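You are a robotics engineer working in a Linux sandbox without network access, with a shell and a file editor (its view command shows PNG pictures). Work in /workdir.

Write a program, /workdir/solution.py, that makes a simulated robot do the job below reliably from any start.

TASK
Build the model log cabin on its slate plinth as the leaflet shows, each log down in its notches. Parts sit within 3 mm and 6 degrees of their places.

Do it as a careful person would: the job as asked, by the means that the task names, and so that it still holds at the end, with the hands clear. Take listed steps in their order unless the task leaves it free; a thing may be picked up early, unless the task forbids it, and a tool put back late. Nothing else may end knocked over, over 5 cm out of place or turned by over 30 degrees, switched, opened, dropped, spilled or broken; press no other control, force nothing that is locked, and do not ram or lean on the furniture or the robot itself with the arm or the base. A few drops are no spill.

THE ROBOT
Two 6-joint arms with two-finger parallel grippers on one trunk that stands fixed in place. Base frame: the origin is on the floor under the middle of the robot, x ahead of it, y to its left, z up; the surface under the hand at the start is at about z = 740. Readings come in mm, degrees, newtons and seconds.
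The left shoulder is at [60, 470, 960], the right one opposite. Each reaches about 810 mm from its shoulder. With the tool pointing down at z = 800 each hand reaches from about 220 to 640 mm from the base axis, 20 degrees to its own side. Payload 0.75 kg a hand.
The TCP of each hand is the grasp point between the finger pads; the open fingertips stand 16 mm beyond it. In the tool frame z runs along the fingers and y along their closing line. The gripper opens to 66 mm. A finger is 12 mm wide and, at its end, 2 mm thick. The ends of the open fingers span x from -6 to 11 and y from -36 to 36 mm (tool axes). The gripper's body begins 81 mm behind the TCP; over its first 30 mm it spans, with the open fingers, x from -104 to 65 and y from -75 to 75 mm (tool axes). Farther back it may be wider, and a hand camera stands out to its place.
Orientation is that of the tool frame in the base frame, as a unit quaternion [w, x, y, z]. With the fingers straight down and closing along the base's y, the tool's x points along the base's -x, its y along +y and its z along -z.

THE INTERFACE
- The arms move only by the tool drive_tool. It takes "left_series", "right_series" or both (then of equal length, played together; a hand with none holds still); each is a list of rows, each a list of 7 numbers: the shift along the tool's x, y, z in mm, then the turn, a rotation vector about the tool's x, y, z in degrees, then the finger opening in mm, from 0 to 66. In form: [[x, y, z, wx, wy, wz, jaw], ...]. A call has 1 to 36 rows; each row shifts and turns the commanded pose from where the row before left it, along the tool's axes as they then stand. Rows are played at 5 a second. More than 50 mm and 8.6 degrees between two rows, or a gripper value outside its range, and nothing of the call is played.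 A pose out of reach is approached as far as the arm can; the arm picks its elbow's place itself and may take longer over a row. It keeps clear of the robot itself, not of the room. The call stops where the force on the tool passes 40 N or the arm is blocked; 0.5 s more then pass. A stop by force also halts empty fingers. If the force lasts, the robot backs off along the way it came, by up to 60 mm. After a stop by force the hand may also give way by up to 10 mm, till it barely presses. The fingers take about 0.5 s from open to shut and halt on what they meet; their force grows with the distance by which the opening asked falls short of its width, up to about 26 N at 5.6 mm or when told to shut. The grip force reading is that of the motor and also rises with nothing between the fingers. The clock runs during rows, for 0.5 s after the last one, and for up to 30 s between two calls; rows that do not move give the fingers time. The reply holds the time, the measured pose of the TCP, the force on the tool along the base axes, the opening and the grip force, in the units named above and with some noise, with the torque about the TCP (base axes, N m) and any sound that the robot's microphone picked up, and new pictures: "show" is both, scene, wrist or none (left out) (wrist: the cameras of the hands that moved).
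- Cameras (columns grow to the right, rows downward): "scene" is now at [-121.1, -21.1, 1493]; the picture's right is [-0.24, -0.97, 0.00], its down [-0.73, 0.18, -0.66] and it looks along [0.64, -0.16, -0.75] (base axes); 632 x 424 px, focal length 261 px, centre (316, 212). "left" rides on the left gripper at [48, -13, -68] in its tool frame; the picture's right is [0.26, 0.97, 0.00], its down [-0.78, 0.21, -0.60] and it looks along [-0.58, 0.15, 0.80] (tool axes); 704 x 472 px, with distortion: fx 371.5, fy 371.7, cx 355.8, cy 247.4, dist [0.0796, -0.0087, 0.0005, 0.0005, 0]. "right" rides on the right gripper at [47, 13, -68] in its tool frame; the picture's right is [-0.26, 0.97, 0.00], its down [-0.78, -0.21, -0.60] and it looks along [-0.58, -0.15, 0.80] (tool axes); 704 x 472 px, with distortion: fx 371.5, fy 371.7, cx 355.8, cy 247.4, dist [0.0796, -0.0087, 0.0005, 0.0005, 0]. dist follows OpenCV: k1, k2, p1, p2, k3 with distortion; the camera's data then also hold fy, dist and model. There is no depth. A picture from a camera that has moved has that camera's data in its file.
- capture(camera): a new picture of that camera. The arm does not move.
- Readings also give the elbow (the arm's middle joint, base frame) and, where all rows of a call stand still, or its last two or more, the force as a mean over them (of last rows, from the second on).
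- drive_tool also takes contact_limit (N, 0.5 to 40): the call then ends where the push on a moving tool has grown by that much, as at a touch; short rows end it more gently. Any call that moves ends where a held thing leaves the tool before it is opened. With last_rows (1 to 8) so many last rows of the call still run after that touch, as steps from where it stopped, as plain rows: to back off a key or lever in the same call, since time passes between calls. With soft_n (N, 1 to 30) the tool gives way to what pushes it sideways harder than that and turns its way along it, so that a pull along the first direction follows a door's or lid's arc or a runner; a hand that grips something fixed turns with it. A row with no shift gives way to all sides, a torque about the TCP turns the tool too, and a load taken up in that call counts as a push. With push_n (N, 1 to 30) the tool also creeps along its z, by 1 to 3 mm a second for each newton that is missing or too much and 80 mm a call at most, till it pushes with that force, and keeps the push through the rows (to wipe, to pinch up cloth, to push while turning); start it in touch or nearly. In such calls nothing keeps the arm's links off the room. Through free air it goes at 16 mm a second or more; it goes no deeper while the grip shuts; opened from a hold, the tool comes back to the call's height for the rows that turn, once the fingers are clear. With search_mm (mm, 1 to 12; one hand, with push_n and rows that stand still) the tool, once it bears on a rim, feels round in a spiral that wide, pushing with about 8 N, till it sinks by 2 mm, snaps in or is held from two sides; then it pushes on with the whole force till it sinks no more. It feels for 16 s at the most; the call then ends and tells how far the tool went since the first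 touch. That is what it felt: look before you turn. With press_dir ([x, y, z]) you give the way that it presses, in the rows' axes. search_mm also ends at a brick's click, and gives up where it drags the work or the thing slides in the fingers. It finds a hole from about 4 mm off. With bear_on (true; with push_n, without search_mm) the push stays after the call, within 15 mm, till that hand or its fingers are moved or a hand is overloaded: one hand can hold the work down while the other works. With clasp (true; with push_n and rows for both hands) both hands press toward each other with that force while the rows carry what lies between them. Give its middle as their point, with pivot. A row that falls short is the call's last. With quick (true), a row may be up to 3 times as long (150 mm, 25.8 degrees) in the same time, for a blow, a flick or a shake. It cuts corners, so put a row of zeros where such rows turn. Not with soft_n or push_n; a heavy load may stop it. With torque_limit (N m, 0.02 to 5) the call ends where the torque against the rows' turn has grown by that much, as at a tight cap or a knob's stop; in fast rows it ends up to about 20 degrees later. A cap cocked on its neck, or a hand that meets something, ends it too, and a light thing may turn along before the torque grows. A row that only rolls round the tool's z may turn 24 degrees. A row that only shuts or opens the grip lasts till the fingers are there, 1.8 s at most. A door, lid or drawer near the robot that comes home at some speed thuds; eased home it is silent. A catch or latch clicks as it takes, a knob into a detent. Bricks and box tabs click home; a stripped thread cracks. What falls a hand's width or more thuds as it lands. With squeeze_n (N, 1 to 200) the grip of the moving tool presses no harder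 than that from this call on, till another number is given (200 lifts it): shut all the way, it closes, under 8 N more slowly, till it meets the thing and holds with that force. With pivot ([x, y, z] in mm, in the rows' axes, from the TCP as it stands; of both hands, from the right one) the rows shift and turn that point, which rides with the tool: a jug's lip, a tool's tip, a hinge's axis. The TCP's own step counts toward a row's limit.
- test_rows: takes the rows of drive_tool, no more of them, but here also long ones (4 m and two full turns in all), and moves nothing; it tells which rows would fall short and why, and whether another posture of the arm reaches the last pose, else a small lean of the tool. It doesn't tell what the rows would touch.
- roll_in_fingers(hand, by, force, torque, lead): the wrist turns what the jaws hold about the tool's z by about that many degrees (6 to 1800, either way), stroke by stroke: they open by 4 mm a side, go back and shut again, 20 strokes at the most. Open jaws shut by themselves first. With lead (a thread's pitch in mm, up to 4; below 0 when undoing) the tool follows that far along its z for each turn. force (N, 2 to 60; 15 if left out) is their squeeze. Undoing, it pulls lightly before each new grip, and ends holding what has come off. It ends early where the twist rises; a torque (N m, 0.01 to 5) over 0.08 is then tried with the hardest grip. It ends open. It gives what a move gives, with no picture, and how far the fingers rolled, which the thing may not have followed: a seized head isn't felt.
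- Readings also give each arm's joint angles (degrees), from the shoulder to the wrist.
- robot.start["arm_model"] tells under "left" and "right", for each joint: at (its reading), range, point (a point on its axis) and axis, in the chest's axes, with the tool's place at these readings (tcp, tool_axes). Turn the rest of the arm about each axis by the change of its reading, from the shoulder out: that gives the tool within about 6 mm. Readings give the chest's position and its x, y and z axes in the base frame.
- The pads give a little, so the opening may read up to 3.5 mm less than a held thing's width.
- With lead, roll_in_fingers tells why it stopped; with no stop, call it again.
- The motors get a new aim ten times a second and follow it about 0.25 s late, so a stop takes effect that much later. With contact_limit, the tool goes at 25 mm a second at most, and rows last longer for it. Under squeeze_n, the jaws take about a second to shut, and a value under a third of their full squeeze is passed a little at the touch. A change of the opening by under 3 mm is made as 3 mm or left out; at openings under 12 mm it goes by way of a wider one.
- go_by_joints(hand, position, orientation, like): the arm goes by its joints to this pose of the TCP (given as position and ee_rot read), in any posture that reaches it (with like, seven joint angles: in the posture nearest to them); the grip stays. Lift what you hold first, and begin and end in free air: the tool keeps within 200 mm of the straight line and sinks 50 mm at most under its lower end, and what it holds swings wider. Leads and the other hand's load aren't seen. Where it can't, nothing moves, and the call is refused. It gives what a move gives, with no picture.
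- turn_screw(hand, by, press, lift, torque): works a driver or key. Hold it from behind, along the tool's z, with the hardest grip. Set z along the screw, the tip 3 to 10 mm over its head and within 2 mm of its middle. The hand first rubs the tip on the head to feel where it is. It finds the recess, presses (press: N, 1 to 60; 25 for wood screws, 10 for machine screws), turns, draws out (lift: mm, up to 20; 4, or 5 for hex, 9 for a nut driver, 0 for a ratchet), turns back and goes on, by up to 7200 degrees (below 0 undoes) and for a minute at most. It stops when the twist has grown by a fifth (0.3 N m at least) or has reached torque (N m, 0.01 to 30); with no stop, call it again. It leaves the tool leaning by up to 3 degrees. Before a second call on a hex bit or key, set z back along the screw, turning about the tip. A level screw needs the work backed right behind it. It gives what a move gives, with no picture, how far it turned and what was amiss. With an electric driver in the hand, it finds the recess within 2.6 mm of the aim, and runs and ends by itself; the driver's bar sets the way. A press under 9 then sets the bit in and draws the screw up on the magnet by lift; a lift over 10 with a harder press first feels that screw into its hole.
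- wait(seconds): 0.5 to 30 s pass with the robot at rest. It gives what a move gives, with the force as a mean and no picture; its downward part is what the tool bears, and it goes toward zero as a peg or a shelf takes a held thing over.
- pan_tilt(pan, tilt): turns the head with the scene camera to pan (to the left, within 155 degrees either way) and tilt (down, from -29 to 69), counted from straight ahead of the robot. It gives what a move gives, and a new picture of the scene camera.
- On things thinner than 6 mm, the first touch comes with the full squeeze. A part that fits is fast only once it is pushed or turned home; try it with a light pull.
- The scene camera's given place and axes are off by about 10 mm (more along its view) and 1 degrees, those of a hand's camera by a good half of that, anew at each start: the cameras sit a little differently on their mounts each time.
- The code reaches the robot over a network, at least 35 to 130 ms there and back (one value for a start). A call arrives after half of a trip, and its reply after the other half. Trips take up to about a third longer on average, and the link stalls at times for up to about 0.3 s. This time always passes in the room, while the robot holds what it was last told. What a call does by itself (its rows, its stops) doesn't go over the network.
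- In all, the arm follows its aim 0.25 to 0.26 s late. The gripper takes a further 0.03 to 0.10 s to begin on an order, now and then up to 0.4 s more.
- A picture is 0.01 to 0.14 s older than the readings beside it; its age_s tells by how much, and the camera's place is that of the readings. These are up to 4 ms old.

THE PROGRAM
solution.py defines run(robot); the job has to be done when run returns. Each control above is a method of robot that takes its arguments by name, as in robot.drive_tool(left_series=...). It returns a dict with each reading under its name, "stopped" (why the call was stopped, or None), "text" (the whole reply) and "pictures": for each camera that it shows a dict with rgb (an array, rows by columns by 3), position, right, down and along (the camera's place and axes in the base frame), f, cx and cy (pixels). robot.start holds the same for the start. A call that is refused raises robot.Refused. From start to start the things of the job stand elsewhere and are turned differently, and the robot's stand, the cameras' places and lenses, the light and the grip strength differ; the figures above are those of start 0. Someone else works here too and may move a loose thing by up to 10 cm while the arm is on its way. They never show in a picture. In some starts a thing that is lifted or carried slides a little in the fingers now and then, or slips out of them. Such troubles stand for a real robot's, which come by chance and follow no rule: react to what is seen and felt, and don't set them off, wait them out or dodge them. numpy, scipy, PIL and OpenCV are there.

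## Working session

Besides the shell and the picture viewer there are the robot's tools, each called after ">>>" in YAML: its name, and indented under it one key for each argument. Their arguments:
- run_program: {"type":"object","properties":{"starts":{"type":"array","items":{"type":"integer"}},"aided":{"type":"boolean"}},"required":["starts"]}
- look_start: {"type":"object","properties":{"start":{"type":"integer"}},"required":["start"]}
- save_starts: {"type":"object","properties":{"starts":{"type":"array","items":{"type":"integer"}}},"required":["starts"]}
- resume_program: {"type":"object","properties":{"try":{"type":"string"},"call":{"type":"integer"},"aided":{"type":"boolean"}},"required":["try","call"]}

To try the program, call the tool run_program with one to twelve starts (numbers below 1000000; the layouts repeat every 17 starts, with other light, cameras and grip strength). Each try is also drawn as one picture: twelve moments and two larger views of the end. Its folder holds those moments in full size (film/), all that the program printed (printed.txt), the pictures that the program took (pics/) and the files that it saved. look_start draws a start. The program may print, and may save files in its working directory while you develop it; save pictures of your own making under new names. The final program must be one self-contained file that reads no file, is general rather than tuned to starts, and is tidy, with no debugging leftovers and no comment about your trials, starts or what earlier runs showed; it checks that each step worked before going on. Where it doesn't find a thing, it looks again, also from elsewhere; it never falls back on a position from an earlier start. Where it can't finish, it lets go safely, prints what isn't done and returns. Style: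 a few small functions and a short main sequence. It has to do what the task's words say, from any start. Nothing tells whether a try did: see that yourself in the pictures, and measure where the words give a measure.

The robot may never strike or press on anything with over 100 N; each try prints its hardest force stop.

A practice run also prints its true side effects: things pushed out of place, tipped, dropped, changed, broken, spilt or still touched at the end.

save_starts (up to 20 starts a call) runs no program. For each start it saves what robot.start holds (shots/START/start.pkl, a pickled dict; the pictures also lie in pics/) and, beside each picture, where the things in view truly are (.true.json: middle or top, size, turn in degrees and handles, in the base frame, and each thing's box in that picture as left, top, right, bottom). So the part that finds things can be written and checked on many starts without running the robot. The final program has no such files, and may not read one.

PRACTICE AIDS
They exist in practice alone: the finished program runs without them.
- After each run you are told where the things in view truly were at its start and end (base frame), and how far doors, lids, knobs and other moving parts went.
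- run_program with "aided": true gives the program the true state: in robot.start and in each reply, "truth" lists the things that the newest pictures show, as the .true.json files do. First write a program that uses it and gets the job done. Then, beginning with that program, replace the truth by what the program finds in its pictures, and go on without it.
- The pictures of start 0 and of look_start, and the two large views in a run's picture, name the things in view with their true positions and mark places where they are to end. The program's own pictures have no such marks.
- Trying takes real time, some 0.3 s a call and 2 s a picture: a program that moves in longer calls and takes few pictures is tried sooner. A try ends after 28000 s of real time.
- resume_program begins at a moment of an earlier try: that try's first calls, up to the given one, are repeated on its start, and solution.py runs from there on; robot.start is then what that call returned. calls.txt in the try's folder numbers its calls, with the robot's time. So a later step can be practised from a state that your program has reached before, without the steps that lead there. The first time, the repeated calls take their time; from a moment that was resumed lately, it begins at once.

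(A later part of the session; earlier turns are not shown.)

```bash
cd /workdir/src; cat d_pictures.py e_bench.py
```

```text
# ---------------------------------------------------------------- pictures

TINTS = unit(np.exp(PAINT[:, [0, 0, 1]] * [1, 0, -1]))
STEADY = [.5, .5, .5, .15, .15, .15]  # how far a calibrated camera may be from where it is reckoned
ARM_DOUBT = [15, 15, 15, 1, 1, 1, .1, 3, 3, 3, 3, 3, .3, .3, .3, .4, .4, .3]
RANDOM = np.random.default_rng(0)


class Thing:
    """Something on the table, at pose T."""

    def __init__(self, kind, T):
        self.kind, self.T, self.error = kind, T, np.zeros(6)

    @property
    def middle(self):
        return apply(self.T, (self.kind.low + self.kind.high) / 2)

    def distance(self, points, far=60):
        """How far the points are from it; beyond far, only roughly."""
        p = apply(inv(self.T), points).astype(np.float32)
        d = np.maximum(self.kind.low - p, p - self.kind.high).max(-1)
        d[d < far] = np.maximum(d[d < far], self.kind.distances(p[d < far]).min(1))
        return d


def camera_pose(picture):
    axes = np.array([picture['right'], picture['down'], picture['along']]).T
    return pose(picture['position'], Rotation.from_matrix(axes).as_matrix())


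def hues(rgb):
    level = np.log(np.maximum(rgb, 0) + 4)
    return level[..., :2] - level[..., 1:]


def white_balance(rgb):
    """Gains for red, green and blue that give the table, the trays, the logs and the slate their usual colours."""
    rgb = rgb[(rgb[..., 0] > 70) & (rgb[..., 0] < 245)]
    hue, casts = hues(rgb), np.arange(-.2, .2, .005)
    counts = [np.histogram2d(*(hue - usual).T, casts)[0] for usual in (PAINT[WOOD, :2], (.155, .248), (.45, .315), (-.06, .045))]
    score = sum(weight * np.log(cv2.GaussianBlur(n, (0, 0), 2) + len(hue) / 1e5) for weight, n in zip((2, 1, 1, 1), counts))
    tint = casts[np.array(np.unravel_index(score.argmax(), score.shape))] + .0025
    gains, wood = np.exp([-tint[0], 0, tint[1]]), norm(hue - tint - PAINT[WOOD, :2], axis=1) < .12
    return (gains * PAINT[WOOD, 3] / np.median(rgb[wood, 0] * gains[0])).astype(np.float32)


def cast(scene, rays):
    """Depth, paint and normal of what the rays meet first among (shape, pose in the camera's frame) pairs."""
    depth, paint, normal = np.full(len(rays), 1e4), np.full(len(rays), WOOD), np.zeros((len(rays), 3))
    for shape, T in scene:
        corners = apply(T, shape.corners)
        flat = corners[:, :2] / np.maximum(corners[:, 2:], .1)
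        k = np.flatnonzero(((rays[:, :2] > flat.min(0)) & (rays[:, :2] < flat.max(0))).all(1))
        if len(k) and corners[:, 2].max() > 5:
            d, m, n = shape.cast(T, rays[k])
            nearer = d < depth[k]
            depth[k[nearer]], paint[k[nearer]], normal[k[nearer]] = d[nearer], m[nearer], n[nearer]
    return depth, paint, normal


class View:
    """A hand camera's picture without its distortion and colour cast. error is how far the camera was from where it
    is reckoned, and by how many pixels outlines look swollen."""

    def __init__(self, picture, arm, other):
        self.arm, self.q, self.tool, self.load, self.error = arm, arm.q, arm.pose, arm.load, np.zeros(7)
        self.f, self.centre = np.array([picture['f'], picture['fy']]), np.array([picture['cx'], picture['cy']]) - .5
        self.size = picture['rgb'].shape[1::-1]
        K = np.c_[np.diag([*self.f, 0])[:, :2], [*self.centre, 1]]
        maps = cv2.initUndistortRectifyMap(K, np.array(picture['dist']), None, K, self.size, cv2.CV_32F)
        self.rgb = cv2.remap(picture['rgb'] * arm.balance, *maps, cv2.INTER_CUBIC, borderMode=cv2.BORDER_REPLICATE)
        inside = cv2.remap(np.ones(self.size[::-1], np.uint8), *maps, cv2.INTER_NEAREST)
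        self.valid = cv2.erode(inside, np.ones((9, 9)), borderValue=0) > 0
        self.fingers, self.neighbour = ([Thing(FINGERS[s], a.pose @ pose(s * a.gap / 2 * Y)) for s in FINGERS]
                                        for a in (arm, other))
        self.neighbour.append(Thing(PALM, other.pose))

    @property
    def T(self):
        return nudge(self.arm.camera(self.q, self.arm.error), self.error)

    def rides(self, thing):
        return thing is self.load or thing in self.fingers

    def scene(self, things):
        """Shape and pose in the camera's frame for these things and for the hands."""
        into = inv(self.T), inv(self.tool @ self.arm.eye)
        return {t: (t.kind, into[self.rides(t)] @ t.T) for t in [*things, *self.fingers, *self.neighbour]}

    def pixels(self, p):
        return p[..., :2] / np.maximum(p[..., 2:], 1e-3) * self.f + self.centre

    def rays(self, uv):
        return np.c_[(uv - self.centre) / self.f, np.ones(len(uv))]

    def at(self, image, uv):
        """Looks pixels up in an image that covers the picture at any scale."""
        k = np.clip((uv + .5) * (image.shape[1] / self.size[0]), 0, [image.shape[1] - 1, image.shape[0] - 1]).astype(int)
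        return image[k[..., 1], k[..., 0]]

    @cached_property
    def likeness(self):
        """For each pixel, at half scale, the paints that it could show, as bits."""
        rgb = cv2.resize(cv2.GaussianBlur(self.rgb, (0, 0), .8), None, fx=.5, fy=.5, interpolation=cv2.INTER_AREA)
        off = norm(hues(rgb)[..., None, :] - PAINT[:, :2], axis=-1) / PAINT[:, 2]
        cost = off ** 2 / 2 + 2 * np.log(PAINT[:, 2])
        light = rgb.max(2, keepdims=True) / PAINT[:, 3]
        like = (cost < cost[..., :BLACK].min(2, keepdims=True) + 1.5) & (off < 4) & (light > .25)
        like[..., [WHITE, PAPER]] &= light[..., [WHITE, PAPER]] > .6
        like[..., [SLATE, GREY]] &= light[..., [SLATE, GREY]] < 1.5
        like[..., PAPER] = cv2.morphologyEx(like[..., PAPER].astype(np.uint8), cv2.MORPH_CLOSE, np.ones((25, 25)))
        like[..., BLACK] = light[..., BLACK] < 2
        return like @ (1 << np.arange(len(PAINT)))

    def outline(self, thing, scene):
        """Where the thing's edges should show: points in the camera's frame, outward normals in the picture, and the
        paints inside and outside."""
        shape, T = scene[thing]
        points, ways = apply(T, shape.edges[0]), shape.edges[1] @ T[:3, :3].T
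        k = np.flatnonzero((points[:, 2] > 20) & (points[:, 2] < 520) & self.at(self.valid, self.pixels(points)))
        k = k[cast(scene.values() if len(k) else [], points[k] / points[k, 2:])[0] > points[k, 2] - .5]
        points, uv = points[k], self.pixels(points[k])
        along = self.pixels(points + ways[k]) - uv
        out = unit(along[:, ::-1] * [1, -1])
        probes = cast(scene.values() if len(k) else [], self.rays(np.vstack([uv + s * out for s in (-.3, .3, -2.5, 2.5)])))
        depth, paint, normal = (np.array(np.split(a, 4)) for a in probes)
        same = paint[0] == paint[1]
        level = (normal[[0, 0, 1]] * normal[[1, 2, 3]]).sum(2) > .8
        faint = same & (level[0] & (np.abs(depth[0] - depth[1]) < 4) | ~level[1] | ~level[2])
        good = (~faint & (paint[:2] == paint[2:]).all(0) & (paint != MASK).all(0)
                & (norm(along, axis=1) * points[:, 2] > .3 * self.f[0]))
        flip = depth[1] < depth[0]
        out[flip] *= -1
        return points[good], out[good], *np.where(flip, paint[1::-1], paint[:2])[:, good]

    def edges(self, uv, out, inner, outer, reach):
        """The best edges between these paints along each normal: offsets in pixels and merits from 0 to 1."""
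        steps = np.arange(-reach - 4, reach + 5.)
        line, across = uv[:, None] + steps[:, None] * out[:, None], out[:, None, ::-1] * [1, -1]
        rgb = sum(cv2.remap(self.rgb, (line + s * across).astype(np.float32), None, cv2.INTER_LINEAR,
                            borderMode=cv2.BORDER_REPLICATE) for s in (-1.3, 0, 1.3)) / 3
        tint = TINTS[inner] - TINTS[outer] * (TINTS[inner] * TINTS[outer]).sum(1, keepdims=True)
        by_hue = ((norm(tint, axis=1) > .08) & (inner != BLACK) & (outer != BLACK))[:, None]
        axis = np.where(by_hue, tint / np.maximum((tint ** 2).sum(1, keepdims=True), 1e-6), 3 ** -.5)
        signal = np.einsum('nsc,nc->ns', rgb, axis)
        inside, outside = (rgb[:, :-6] + rgb[:, 1:-5]) / 2, (rgb[:, 5:-1] + rgb[:, 6:]) / 2
        light = np.maximum(norm(inside, axis=2), norm(outside, axis=2) * ~by_hue)
        drop, contrast = signal[:, 2:-4] - signal[:, 4:-2], np.log(PAINT[inner, 3:] / PAINT[outer, 3:])
        drop = np.where(by_hue, drop, np.where(np.abs(contrast) > .8, drop * np.sign(contrast), np.abs(drop)))
        strength = (np.maximum(drop, 0) / (light + 30) / np.where(by_hue, .25, .08)) ** 2
        like = [np.exp(-((hues(side) - PAINT[m, None, :2]) ** 2).sum(2) / (8 * PAINT[m, 2:3] ** 2))
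                for side, m in ((inside, inner), (outside, outer))]
        left, middle, right = drop[:, :-2], drop[:, 1:-1], drop[:, 2:]
        peak = (middle > left) & (middle >= right)
        merit = (strength / (1 + strength) * like[0] * (.2 + .8 * like[1]))[:, 1:-1] * peak
        offsets = steps[4:-4] + peak * .5 * (left - right) / np.minimum(left - 2 * middle + right, -1e-6)
        best = np.argsort(-merit, axis=1)[:, :4]
        return np.take_along_axis(offsets, best, 1), np.take_along_axis(merit, best, 1)


class Sighting:
    """The edges found near a thing's outline in one view, and how the outline moves with each unknown."""

    def __init__(self, view, thing, scene, reach):
        points, out, inner, outer = view.outline(thing, scene)
        self.view, self.thing, self.clear = view, thing, inner != outer
        if self.clear.sum() < 4:
            return
        self.offsets, self.merits = view.edges(view.pixels(points), out, inner, outer, reach)
        self.offsets -= view.error[6] * self.clear[:, None]
        camera = thing.T @ inv(scene[thing][1])
        slope = out * view.f / points[:, 2:]
        slope = np.c_[slope, -(slope * points[:, :2]).sum(1) / points[:, 2]] @ camera[:3, :3].T
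        own, seen = (np.c_[slope, np.radians(np.cross(apply(camera, points) - T[:3, 3], slope))] for T in (thing.T, camera))
        self.slopes = {thing: own, view: np.c_[-seen * (not view.rides(thing)), self.clear]}

    def match(self, expected, width):
        """Blends the edges near the expected offsets; returns the offsets found and how sure each is."""
        weights = self.merits * np.exp(-(self.offsets - expected[:, None]) ** 2 / (2 * width ** 2))
        total = weights.sum(1)
        return (weights * self.offsets).sum(1) / (total + 1e-9), total / (total + .15)


def doubt(spread, axes=np.eye(3)):
    """The weight matrix for errors of this spread; the first six are shifts along and turns about these axes."""
    into = np.eye(len(spread))
    into[:6, :6] = np.kron(np.eye(2), axes)
    return into @ np.diag(np.power(spread, -2.)) @ into.T


def fit(views, things, unknowns, passes, only=None):
    """Corrects the unknowns (things, views or arms, each with its doubt) so that the things' outlines fall on edges in
    the views. Each pass is a series of ever narrower search widths. Returns the share of each outline found."""
    ends = np.cumsum([len(u.error) for u in unknowns])
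    columns = {u: np.arange(end - len(u.error), end) for u, end in zip(unknowns, ends)}
    for thing in things:
        thing.error = np.zeros(6)
    for widths in passes:
        sightings = sight(views, things, only or things, int(2.5 * widths[0] + 2))
        for s in sightings:
            used = [u for u in s.slopes if u in unknowns]
            s.columns = np.concatenate([np.zeros(0, int), *(columns[u] for u in used)])
            s.J = np.hstack([np.zeros((len(s.clear), 0)), *(s.slopes[u] for u in used)])
        step = solve_edges(sightings, block_diag(*unknowns.values()), np.concatenate([u.error for u in unknowns]), widths)
        for u in unknowns:
            u.error = u.error + step[columns[u]]
            if isinstance(u, Thing):
                u.T = nudge(u.T, step[columns[u]])
    found = {thing: [] for thing in things}
    for s in sightings:
        found[s.thing] += list(s.match(s.J @ step[s.columns], 1.5)[1][s.clear])
    return {thing: sum(sure) / max(len(sure), 20) for thing, sure in found.items()}


def sight(views, things, wanted, reach):
    sightings = []
    for view in views:
        scene, arm = view.scene(things), view.arm
        sway = 100 * offset(arm.camera(view.q, arm.error + .01 * np.eye(18)), arm.camera(view.q, arm.error))
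        for s in (Sighting(view, thing, scene, reach) for thing in wanted):
            if s.clear.sum() >= 4:
                s.slopes[arm] = s.slopes[view][:, :6] @ sway.T
                sightings.append(s)
    return sightings


def solve_edges(sightings, prior, errors, widths):
    step = np.zeros(len(errors))
    for width in np.repeat(widths, 4):
        H, pull = prior.copy(), -prior @ errors
        for s in sightings:
            found, sure = s.match(s.J @ step[s.columns], width)
            weighted = s.J.T * sure * np.where(s.clear, 1, .3 * (width < 3)) / (2 * width) ** 2
            H[np.ix_(s.columns, s.columns)] += weighted @ s.J
            pull[s.columns] += weighted @ found
        step = np.linalg.solve(H, pull)
    return step


def climb(score, poses, spreads):
    """Random search for the best-scoring pose: ever fewer of these poses are improved by ever smaller steps."""
    for k, spread in enumerate(spreads):
        best = poses[np.argsort(-score(poses))[:max(40 >> k, 3)]]
        tries = np.tile(best, (10 + 90 // len(best), 1, 1))
        steps = RANDOM.normal(0, .85, (len(tries), 6)) ** 3 * spread
        steps[:, :3] = steps[:, :1] * tries[:, :3, 0] + steps[:, 1:2] * np.cross(Z, tries[:, :3, 0]) + steps[:, 2:3] * Z
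        tries[len(best):] = nudge(tries, steps)[len(best):]
        poses = tries[score(tries).reshape(-1, len(best)).argmax(0) * len(best) + np.arange(len(best))]
    return poses[score(poses).argmax()]


class Canvas:
    """A view's colours, set against what the known things would show there."""

    def __init__(self, view, things):
        self.view, self.T, self.eye = view, view.T, view.T[:3, 3]
        grid = np.dstack(np.meshgrid(*(np.arange(.5, n, 4) for n in view.size)))
        self.rays, self.likeness = view.rays(grid.reshape(-1, 2)), view.at(view.likeness, grid)
        depth, paint, _ = cast(view.scene(things).values(), self.rays)
        self.depth, self.paint = depth.reshape(grid.shape[:2]) * view.at(view.valid, grid), paint.reshape(grid.shape[:2])

    def cover(self, thing):
        """The cells in which a new thing would show, with its depth and paint there."""
        depth, paint, _ = cast([(thing.kind, inv(self.T) @ thing.T)], self.rays)
        nearer = depth < self.depth.ravel()
        return nearer.reshape(self.depth.shape), depth[nearer], paint[nearer]

    def add(self, thing):
        cells, depth, paint = self.cover(thing)
        self.depth[cells], self.paint[cells] = depth, paint

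    def gain(self, thing):
        """For each paint, the number of cells that a new thing would account for, less those that speak against it."""
        cells, _, paint = self.cover(thing)
        return np.bincount(paint, np.where(self.likeness[cells] >> paint & 1, self.paint[cells] != paint, -1), len(PAINT))

    def blobs(self, paint):
        """Patches of this paint over the work area that nothing known accounts for, each as rays in the base frame."""
        rays = self.rays @ self.T[:3, :3].T
        spots = meet(self.eye, rays, TABLE + 30)
        ahead = (rays[:, 2] < -.2) & (spots[:, 0] > 170) & (spots[:, 0] < 800) & (np.abs(spots[:, 1]) < 850)
        known = (self.paint == paint) | (self.paint == PAPER) | (self.depth < 110)
        free = (cv2.dilate(known.astype(np.uint8), np.ones((3, 3))) == 0) & ahead.reshape(known.shape)
        count, labels = cv2.connectedComponents((free & self.likeness >> paint).astype(np.uint8), connectivity=4)
        return [rays[labels.ravel() == k] for k in 1 + np.argsort(-np.bincount(labels.ravel(), minlength=count)[1:])[:8]]

    def prospect(self, place):
        """How well the surroundings of a place show."""
        p = apply(inv(self.T), place + np.vstack([lathe(20, [0]), lathe(60, [0])]))
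        return np.mean((self.view.at(self.depth, self.view.pixels(p)) > np.abs(p[:, 2] - 30)) * 100 / norm(p, axis=1))

    def votes(self, kind, poses):
        """A quick stand-in for gain, for many poses of a kind at once."""
        points, normals, paints = (a[:120] for a in kind.skin)
        T = (inv(self.T) @ poses).astype(np.float32)
        p = apply(T, points)
        uv = self.view.pixels(p)
        facing = np.maximum(-(unit(p) * (normals @ np.swapaxes(T[:, :3, :3], 1, 2))).sum(2), 0)
        facing *= ((p[..., 2] > 10) & (p[..., 2] < self.view.at(self.depth, uv) + 6)) / np.maximum(p[..., 2] / 300, 1) ** 2
        right = self.view.at(self.view.likeness, uv) >> paints & 1
        return (facing * np.where(right, self.view.at(self.paint, uv) != paints, -1)).sum(1)


# ---------------------------------------------------------------- the bench: what is known, and moving about in it

ROOM = [Thing(Shape([(WOOD, box(2000, 2000, (0, TABLE)))]), np.eye(4)),
        Thing(Shape([(MASK, box((-400, 152), 800, (0, 835))),
                     *((MASK, lathe(r, (835, z)) + (60, y, 0)) for y in (470, -470) for r, z in ((104, 846), (66, 915)))]), np.eye(4))]
UNSEEN = Thing(Shape([(MASK, box(2000, 2000, (0, 880))), (MASK, box((560, 2000), 2000, (0, 1030)))]), np.eye(4))
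GAZES = [(lean, rot(rot(way * Z) @ (lean * X)) @ rot(spin * Z) @ rot(180 * Y)) for spin in range(0, 360, 30)
         for lean, way in [(0, 0), *itertools.product((20, 40, 60, 80), range(0, 360, 30))]]


class Bench:
    """The two arms and the things known to be on the table; built maps the steps done to their parts."""

    def __init__(self, robot):
        self.robot, self.arms = robot, [Arm(robot, 'right'), Arm(robot, 'left')]
        self.things, self.built, self.room = [], {}, [*ROOM, UNSEEN]

    def other(self, arm):
        return self.arms[arm is self.arms[0]]

    def all(self, kind):
        return [thing for thing in self.things if thing.kind is kind]

    @property
    def plinth(self):
        return self.all(PLINTH)[0]

    @property
    def loose(self):
        return [thing for thing in self.things if thing.kind.grips and thing not in self.built.values()]

    def seat(self, step):
        return self.plinth.T @ STEPS[step].seat

    def follow_plinth(self, before):
        """Moves the built parts along with the plinth, which was at the pose before."""
        for part in self.built.values():
            part.T = self.plinth.T @ inv(before) @ part.T

    def gaps(self, arm, q, jaw, loaded=False, things=None):
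        """For each posture, how far the arm stays from each thing."""
        centres, radii = arm.balls(q, jaw, loaded)
        return np.stack([(thing.distance(centres, radii + 15) - radii).min(-1)
                         for thing in (things or self.things) + self.room if thing is not arm.load], -1)

    def leeway(self, arm, q):
        """For each posture, how far the arm and its load stay from each thing and from the other arm."""
        other = self.other(arm)
        aside = between(*arm.balls(q, arm.gap, True), *other.balls(other.q, other.gap, True))
        return np.concatenate([self.gaps(arm, q, max(arm.gap, arm.jaw), True), aside[..., None]], -1)

    def route(self, arm, goal):
        """Postures that lead to the goal with room to spare: as low as may be, or else by some detour."""
        up, ends, tried = np.array([0, -1, 0, 0, 1, 0]), np.array([arm.q, goal]), []
        detours = [np.linspace(*ends, 3) + RANDOM.uniform(0, 20, (3, 1)) * up + RANDOM.normal(0, [[5], [15], [5]], (3, 6))
                   for _ in range(60)]
        need = np.minimum(14, self.leeway(arm, ends).min(0) - 1)
        for way in [ends + rise * up for rise in (0, 5, 10, 16, 24, 34)] + detours:
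            way = [*np.clip(way, LOWEST - 4, HIGHEST + 4), goal]
            tried.append((self.leeway(arm, arm.ramp([arm.q, *way], 18)).min(0), way))
            if (tried[-1][0] > need).all():
                break
        leeway, way = max(tried, key=lambda t: min(t[0] - need))
        if len(tried) > 6 or leeway.min() < 8: P('  route', arm.name, len(tried), 'leeway %.1f need %.1f short %.1f' % (leeway.min(), need.min(), max(need - leeway))) ##
        if (leeway < np.minimum(need - 2, 2)).any():
            raise Failed(f'there is no clear way for the {arm.name} arm')
        return way

    def travel(self, arm, goal):
        """Moves an arm to a posture; the other one goes home first if it is in the way."""
        other = self.other(arm)
        near = between(*arm.balls(np.linspace(arm.q, goal, 8), 66), *other.balls(other.q, 66)).min() < 90
        if near and not other.load and not other.at_home:
            other.move(self.route(other, other.home))
        arm.move(self.route(arm, goal))

    def snap(self, arm):
        picture = self.robot.capture(camera=arm.name)['pictures'][arm.name]
        if len(arm.colours) < 6:
            arm.colours.append(cv2.blur(picture['rgb'].astype(np.float32), (5, 5))[::5, ::5])
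            arm.balance = white_balance(np.vstack(arm.colours))
        note(self) ##
        return View(picture, arm, self.other(arm))

    def viewpoint(self, arm, target, distance, side):
        """The cost and posture of the best look at the target points from that far, as nearly as may be from that side."""
        leans, turns = map(np.array, zip(*GAZES))
        sight_line, other, points = arm.eye[:3, :3] @ unit(np.array([0, -.27, 1])), self.other(arm), np.atleast_2d(target)
        tools = pose(points.mean(0) - turns @ (arm.eye[:3, 3] + distance * sight_line), turns)
        q, (x, y, z) = arm.solve(tools), apply(inv(tools @ arm.eye), points).T
        hidden = (np.abs(y) > .6 * z) | (np.abs(x) > np.where(y < -.1 * z, .9 * z, .33 * z + .4 * y))
        cost = (strain(q) / 2 + (leans / 35) ** 2 + np.abs(q - arm.q).max(1) / 300 + distance / 40 + 4 * bool(arm.load)
                + 25 * (1 + turns @ sight_line @ unit(side)) + 20 * hidden.mean(0))
        k = np.argsort(cost)[:120]
        cost[k] += 100 * (self.gaps(arm, q[k], 66, True).min(1) < 16)
        cost[k] += 100 * bool(other.load) * (between(*arm.balls(q[k], 66), *other.balls(other.q, 66, True)) < 50)
        return cost[k].min(), q[k[cost[k].argmin()]]

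    def look(self, target, distances, sides, arms=None):
        """A list with one view of the target, from the best of these distances and sides; empty if no arm gets there."""
        options = itertools.product(arms or self.arms, np.atleast_1d(distances), np.atleast_2d(sides))
        (cost, q), arm = min(((self.viewpoint(arm, target, *rest), arm) for arm, *rest in options), key=lambda o: o[0][0])
        if cost > 100:
            return []
        arm.jaw = arm.jaw if arm.load else 66.
        self.travel(arm, q)
        return [self.snap(arm)]


def between(centres, radii, other_centres, other_radii):
    """The least distance between two sets of balls; the first may be a stack of sets."""
    d = cdist(centres.reshape(-1, 3), other_centres) - other_radii
    return (d.min(1).reshape(centres.shape[:-1]) - radii).min(-1)


def side(bearing, slant=22):
    return rot(bearing * Z) @ rot(slant * Y) @ Z
```

```bash
cd /workdir/src; cat f_finding.py g_planning.py
```

```text
# ---------------------------------------------------------------- finding things

LEVEL, FREE = np.array([1, 1, 1e-4, 1e-4, 1e-4, 1]), np.ones(6)
SEEN = .55  # the share of its outline that a thing must show


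def fit_mount(view):
    """Finds how the camera sits on the hand from the fingers in its picture."""
    arm, gap = view.arm, norm(view.fingers[0].T[:3, 3] - view.fingers[1].T[:3, 3])
    both, fits, view.fingers = Shape(finger(1, gap) + finger(-1, gap)), [], []
    while len(fits) < 40 and (len(fits) < 6 or max(share for share, _ in fits) < .55):
        hand = Thing(both, pose(RANDOM.normal(0, 4 * bool(fits), 3)) @ view.tool)
        fits.append((fit([view], [hand], {hand: doubt([8, 8, 8, .15, .15, .15])}, [(12, 8, 5), (4, 2, 1)])[hand], hand.T))
    arm.mount = inv(max(fits, key=lambda f: f[0])[1]) @ view.T


def guess(eye, ray, witnesses, kind, rest):
    """The pose on this ray from the eye in which the kind, resting that way, best suits the witnesses' colours."""
    def score(poses):
        astray = (unit(apply(poses, points[:60]) - eye) @ unit(ray)).max(1) < .9993
        return sum(canvas.votes(kind, poses) for canvas in witnesses) - 1e3 * astray
    n, points = 1200, kind.skin[0][kind.skin[2] == kind.paint]
    R = rot(RANDOM.uniform(0, 360, (n, 1)) * Z) @ rest
    floor = RANDOM.choice(FLOORS, n) - (kind.corners @ rest[2]).min() if kind.grips else TABLE
    spot = np.einsum('nij,nj->ni', R, RANDOM.choice(points, n))
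    spreads = [LEVEL * [kind.size / 20, kind.size / 30, 0, 0, 0, 6] * s for s in (2, 1.5, 1, .6, .4, .25)]
    return climb(score, pose(meet(eye, ray, floor + spot[:, 2]) - spot, R), spreads + [FREE * s for s in (2, 2, 1) if kind.grips])


def settle(thing, within=2.5):
    """Makes a thing that is about level on one of the floors lie exactly so; tells whether it is."""
    kind = thing.kind
    ups = (kind.rests[:, None] @ kind.alike[:, :3, :3])[:, :, 2].reshape(-1, 3) @ thing.T[:3, :3].T
    T = nudge(thing.T, np.r_[0, 0, 0, np.degrees(np.cross(ups[ups[:, 2].argmax()], Z))])
    above = apply(T, kind.corners)[:, 2].min() - FLOORS if kind.grips else T[2, 3:] - TABLE
    T[2, 3] -= above[np.abs(above).argmin()]
    level = apart(kind, T, thing.T) < within
    thing.T = T if level else thing.T
    return level


def apart(kind, A, B):
    """How far a corner of the kind moves at most between two poses."""
    return norm(apply(A, kind.corners) - apply(B, kind.corners), axis=-1).max(-1)


def refit(thing, views, things, width=5):
    """Fits one thing to the views; returns the share of its outline that was found."""
    scene = [thing, *(t for t in things if t is not thing)]
    fit(views, scene, {thing: doubt(width * FREE)}, [(width, 4), (3, 2)], [thing])
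    return fit(views, scene, {thing: doubt(3 * (LEVEL if settle(thing) else FREE))}, [(3, 1.2)], [thing])[thing]


def mottle(logs, views, things):
    """For each of these guesses at one log, how unevenly lit its faces would be round the notches."""
    sums, count = np.zeros(len(logs)), 1
    for view, end in itertools.product(views, (1, -1)):
        scene = view.scene(things + logs)
        p = apply(scene[logs[0]][1], RANDOM.uniform(-1, 1, (1200, 3)) * [16, 9, 9] + end * (logs[0].kind.high[0] - 22) * X)
        p = p[(p[:, 2] > 20) & view.at(view.valid, view.pixels(p))]
        hits = [cast([scene.pop(log)], p / p[:, 2:]) for log in logs]
        shown = np.max([depth for depth, _, _ in hits], 0) < cast(scene.values(), p / p[:, 2:])[0]
        light = np.log(np.abs(view.at(view.rgb, view.pixels(p[shown]))[:, 0]) + 10)
        for k, (_, _, normals) in enumerate(hits if len(light) > 200 else []):
            face = np.unique(normals[shown] @ [1, 3.1, 7.7], return_inverse=True)[1]
            sums[k] += len(light) * np.log(np.var(light - (np.bincount(face, light) / np.bincount(face))[face]) + 1e-4)
        count += len(light)
    return sums / count


def try_sides(thing, views, things, width=3):
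    """Like refit, but also tries a log on its other sides."""
    if thing.kind not in (LONG, SHORT):
        return refit(thing, views, things, width)
    others = [t for t in things if t is not thing]
    trials = [Thing(thing.kind, thing.T @ pose(R=roll)) for roll in thing.kind.rests]
    shares = np.array([refit(trial, views, others, width) for trial in trials])
    best = np.argmax(shares - mottle(trials, views, others) / 2)
    P('  sides', thing.kind.name, shares, mottle(trials, views, others), np.array([t.T[2, 2] for t in trials]), best) ##
    thing.T = trials[best].T
    return shares[best]


def overlap(thing, things):
    points = apply(thing.T, thing.kind.skin[0])
    return -min(np.percentile(t.distance(points), 3) for t in things if t is not thing)


def missing(things, kinds):
    return sum(kind.count for kind in kinds) - sum(thing.kind in kinds for thing in things)


def stands(thing):
    """The holder that an upright door or flagpole stands in."""
    return [Thing(STANDS[thing.kind], thing.T)] if thing.kind in STANDS and thing.T[2, 2] > .9 else []


def spot_things(views, things, kinds):
    """The things of these kinds that the views show besides the known ones."""
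    canvases, found = [Canvas(view, things + ROOM[1:]) for view in views], []
    for paint, family in itertools.groupby(kinds, lambda kind: kind.paint):
        family, duds = list(family), []
        while missing(things + found, family) > 0 and len(duds) < 14:
            patches = [(canvas, rays, meet(canvas.eye, rays.mean(0), TABLE + 25))
                       for canvas in canvases for rays in canvas.blobs(paint)]
            patches = [p for p in patches if sum(norm(p[2] - dud) < 40 for dud in duds) < 2]
            if not patches:
                break
            canvas, rays, place = max(patches, key=lambda p: len(p[1]) * RANDOM.uniform(.6, 1))
            witnesses = sorted(canvases, key=lambda c: -c.prospect(place) - 9 * (c is canvas))[:16 if paint == PAPER else 7]
            new = explain(canvas.eye, rays[int(len(rays) * RANDOM.uniform(.3, .7))], witnesses, family, things + found)
            new += [stand for thing in new for stand in stands(thing)]
            for thing, canvas in itertools.product(new, canvases):
                canvas.add(thing)
            found += new
            duds += [] if new else [place]
    return found


def explain(eye, ray, witnesses, kinds, things):
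    """A list with the thing that lies on this ray, or with none if colours and outline bear none out."""
    def gain(thing, paint=slice(None)):
        return sum(c.gain(thing)[paint].sum() for c in witnesses)
    guesses = [Thing(kind, guess(eye, ray, witnesses, kind, rest))
               for kind in kinds for rest in kind.rests[:1 if kind in (LONG, SHORT) else None]]
    guesses += [Thing(g.kind, pose(g.middle, rot(180 * Z)) @ pose(-g.middle) @ g.T) for g in guesses if g.kind in (PLINTH, ROOF)]
    guesses += [Thing(GABLE, pose((*g.middle[:2], FLOORS[1]), rot(np.degrees(np.arctan2(g.T[1, 0], g.T[0, 0])) * Z)))
                for g in guesses if g.kind is SHORT]
    bar = .6 * max(1, *map(gain, guesses))
    shares = {g: refit(g, [c.view for c in witnesses], things + stands(g), 3 + g.kind.size / 25)
              for g in guesses if gain(g) > bar and gain(g, g.kind.paint) > 0}
    P('  explain', *['| %s %d/%d %.2f %s %s' % (g.kind.name, gain(g), gain(g, g.kind.paint), shares[g], g.T[:3, 3].round(), g.T[2, :3]) for g in shares]) ##
    sound = [g for g in shares if shares[g] > SEEN - .1 and gain(g, g.kind.paint) > 0
             and (not g.kind.grips or overlap(g, things + ROOM) < 5)]
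    return sorted(sound, key=lambda g: -gain(g) * shares[g] ** 2 * (4 + settle(g)))[:1]


def calibrate(bench, views, passes):
    """Fits the arms' errors and all things to these views together."""
    things = {t: doubt(5 * (LEVEL if settle(t, 2.5 if t.kind.grips else np.inf) else FREE))
              for t in bench.things if t.kind.count and t not in bench.built.values()}
    unknowns = things | {v: doubt(STEADY + [.4]) for v in views} | {arm: doubt(ARM_DOUBT) for arm in bench.arms}
    return fit(views, bench.things, unknowns, passes, things)


def take_bearings(bench):
    """Finds the plinth, and from the views of it how each arm errs."""
    for y in (-200, 200, -500, 500, -350, 0, 350):
        for first in spot_things(bench.look((430, y, TABLE), 400, side(180, 10)), [], [PLINTH]):
            views = [view for arm in bench.arms for bearing in (180, 270, 0, 90)
                     for view in bench.look(first.middle + 50 * side(bearing, 90), 380, side(bearing), [arm])]
            seen = {view: plinth.T for view in views for plinth in spot_things([view], [], [PLINTH])}
            poses = np.array([first.T, *seen.values()])
            plinth = Thing(PLINTH, min(poses, key=lambda T: apart(PLINTH, T, poses).sum()))
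            settle(plinth, np.inf)
            views = [view for view in seen if apart(PLINTH, seen[view], plinth.T) < 75]
            P('bearings', [(v.arm.name, round(apart(PLINTH, seen[v], plinth.T))) for v in seen]) ##
            if len(views) > 3 and {view.arm for view in views} == set(bench.arms):
                for view in views:
                    view.error[:6] = offset(plinth.T @ inv(seen[view]) @ view.T, view.T)
                bench.things = [plinth]
                calibrate(bench, views, [(3,), (4, 2), (2, 1)])
                return views
    raise Failed('the plinth is not to be seen')


def sweep(bench, number):
    """Views of the table on both sides of the plinth; each further sweep is wider and from other sides."""
    ys = np.clip(bench.plinth.T[1, 3] + np.linspace(-1, 1, 8 + number) * (420 + 80 * number), -800, 800)
    rows = [(270, 0, ys), (500 + 30 * number, 180, ys[::-1])]
    return [view for x, bearing, row in rows for k, y in enumerate(row)
            for view in bench.look((x, y, TABLE), 300, side(bearing + 40 * (-1) ** (k + number), 20 + 5 * number))]


def survey(bench, views=()):
    """Finds all loose things anew, looking again until the kit adds up."""
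    known, views = [bench.plinth, *bench.built.values()], list(views)
    bench.room, bench.things, before = [*ROOM, UNSEEN], list(known), bench.plinth.T
    for number in range(4):
        views += sweep(bench, number)
        for _ in range(2):
            bench.things += spot_things(views, bench.things, KINDS)
            shares = calibrate(bench, views, [(5, 3), (2, 1.2)])
            P('survey', ' | '.join('%s %.2f' % (t.kind.name, shares[t]) for t in shares)) ##
            usual = np.median([shares[t] for t in shares if t not in known[1:]])
            sure = [t for t in shares if t not in known and missing(bench.things, [t.kind]) >= 0
                    and shares[t] > max(SEEN, usual * ({LONG: .88, SHORT: .88, GABLE: .8}.get(t.kind, 0) - .05 * number))]
            bench.things = known + sure + [stand for thing in sure for stand in stands(thing)]
            if not missing(bench.things, KINDS):
                break
        if not missing(bench.things, KINDS):
            break
    for part in bench.loose:
        try_sides(part, sorted(views, key=lambda view: norm(view.T[:3, 3] - part.middle))[:6], bench.things)
    bench.follow_plinth(before)
    bench.room = ROOM


# ---------------------------------------------------------------- choosing grips

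HOPELESS = 90.  # no plan may cost more


def crowding(gaps):
    return np.maximum(3 - gaps, 0) ** 2 / 3


def back(T, distance):
    return T @ pose(-distance * Z)


def raised(T, height):
    return pose(height * Z) @ T


def access(bench, arm, tools, jaws, things):
    """What it costs to work at each tool pose with the jaws that wide, among these things."""
    q = arm.solve(np.array([tools, back(tools, 25), back(tools, 60), raised(tools, 50)]))
    cost = strain(q).max(0) + 3 * (1 + tools[..., 2, 2])
    cost[(cost > 25) | (tools[..., 2, 2] > .3)] = np.inf
    for jaw in np.unique(jaws):
        k = np.isfinite(cost) & (jaws == jaw)
        if k.any():
            cost[k] += crowding(np.min([bench.gaps(arm, p[k], jaw, things=things) for p in q[:3]], 0)).sum(-1)
    return cost


@cache
def passing(kind):
    """What it costs to take a part in each way (second and third index) out of each grip (first index)."""
    balls = np.array([hand_balls(width) for width in kind.widths])
    centres, radii = apply(kind.tools, balls[..., :3]), balls[0, :, 3]
    gaps = np.array([between(centres, radii, holder, radii) for holder in centres[0]])
    facing = np.einsum('gi,sti->gst', kind.tools[0, :, :3, 2], kind.tools[..., :3, 2])
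    return np.where(gaps > 2, 8 + kind.costs + crowding(gaps - 5) + 2 * np.maximum(facing + .6, 0) ** 2, np.inf)


def prospects(bench, part, seat):
    """For each arm and grip, what it costs to get the part to its seat: at once, and by way of the other hand."""
    kind, things = part.kind, [t for t in bench.things if t is not part]
    direct = {arm: access(bench, arm, seat @ kind.tools, kind.widths + 16, things).min(0) for arm in bench.arms}
    onward = {arm: np.inf for arm in bench.arms}
    for _ in range(3):
        onward = {bench.other(arm): (passing(kind) + np.minimum(direct[arm], onward[arm])).min((1, 2)) for arm in bench.arms}
    return direct, onward


def plan_pick(bench, parts, seat):
    """The best of these parts to pick, with the arm, the grip, the opening and the tool's pose in the part's frame.
    A log may be taken a little canted, as the fingers roll it square."""
    kind, options = parts[0].kind, []
    cants = np.arange(-16, 17, 8) if kind in (LONG, SHORT) else np.zeros(1)
    tools = turn(cants[:, None] * X)[:, None, None] @ kind.tools
    for part in parts:
        direct, onward = prospects(bench, part, seat)
        floor = Thing(ROOM[0].kind, pose((apply(part.T, kind.corners)[:, 2].min() - TABLE) * Z))
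        things = [floor, *(t for t in bench.things if t is not part)]
        for arm, more in itertools.product(bench.arms, (16, 7)):
            cost = (access(bench, arm, part.T @ tools, kind.widths + more, things) + np.minimum(direct[arm], onward[arm])
                    + kind.costs + np.abs(cants)[:, None, None] / 4 + 14 / more)
            for k in zip(*np.unravel_index(np.argsort(cost, None)[:30], cost.shape)):
                options.append((cost[k], part, arm, k[2], kind.widths[k[2]] + more, tools[k]))
    for cost, part, arm, grip, jaw, tool in sorted(options, key=lambda o: o[0]):
        if cost < HOPELESS and arm.allows([arm.solve(back(part.T @ tool, d)) for d in (60, 30, -3)]):
            P('plan', arm.name, kind.name, part.T[:3, 3], 'cost %.1f grip %d jaw %.0f' % (cost, grip, jaw), arm.solve(part.T @ tool), (part.T @ tool)[:3, 2]) ##
            return part, arm, grip, jaw, tool
    raise Failed(f'there is no way to grip the {kind.name}')


def plan_pass(bench, giver, worth):
    """The giver's posture for handing its part over, the taker's grip, and the taker's pose in the part's frame."""
    taker, kind, options = bench.other(giver), giver.load.kind, []
    costs = passing(kind)[giver.grip] + worth
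    places = pose(RANDOM.uniform((300, -90, 840), (420, 90, 1000), (4000, 3)), Rotation.random(4000, RANDOM).as_matrix())
    q = giver.solve(places)
    ease = (np.maximum(strain(q), strain(giver.solve(back(places, 80)))) + (places[:, 2, 3] - TABLE) / 40
            + np.abs(q - giver.q).max(1) / 100)
    k = np.argsort(ease)[:700]
    k = k[bench.gaps(giver, q[k], 50, True).min(1) > 20]
    for twin, grip in zip(*np.unravel_index(np.argsort(costs, None)[:16], costs.shape)):
        tools = places[k] @ giver.hold @ kind.tools[twin, grip]
        p = taker.solve(np.array([tools, back(tools, 90)]))
        cost = costs[twin, grip] + ease[k] + strain(p).max(0) + np.abs(p[0] - taker.q).max(1) / 100 + np.ptp(p, axis=0).max(1) / 30
        options += [(cost[j], q[k[j]], p[:, j], grip, kind.tools[twin, grip]) for j in np.argsort(cost)[:20]]
    things = [t for t in bench.things if t is not giver.load]
    for cost, q, p, grip, tool in sorted(options, key=lambda o: o[0]):
        if cost < HOPELESS and bench.gaps(taker, p, 50, things=things).min() > 20:
            P('pass', 'cost %.1f grip %d' % (cost, grip), q, p[0], giver.tool(q)[:3, 3]) ##
            return q, grip, tool
    raise Failed(f'there is no way to hand the {kind.name} over')
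```

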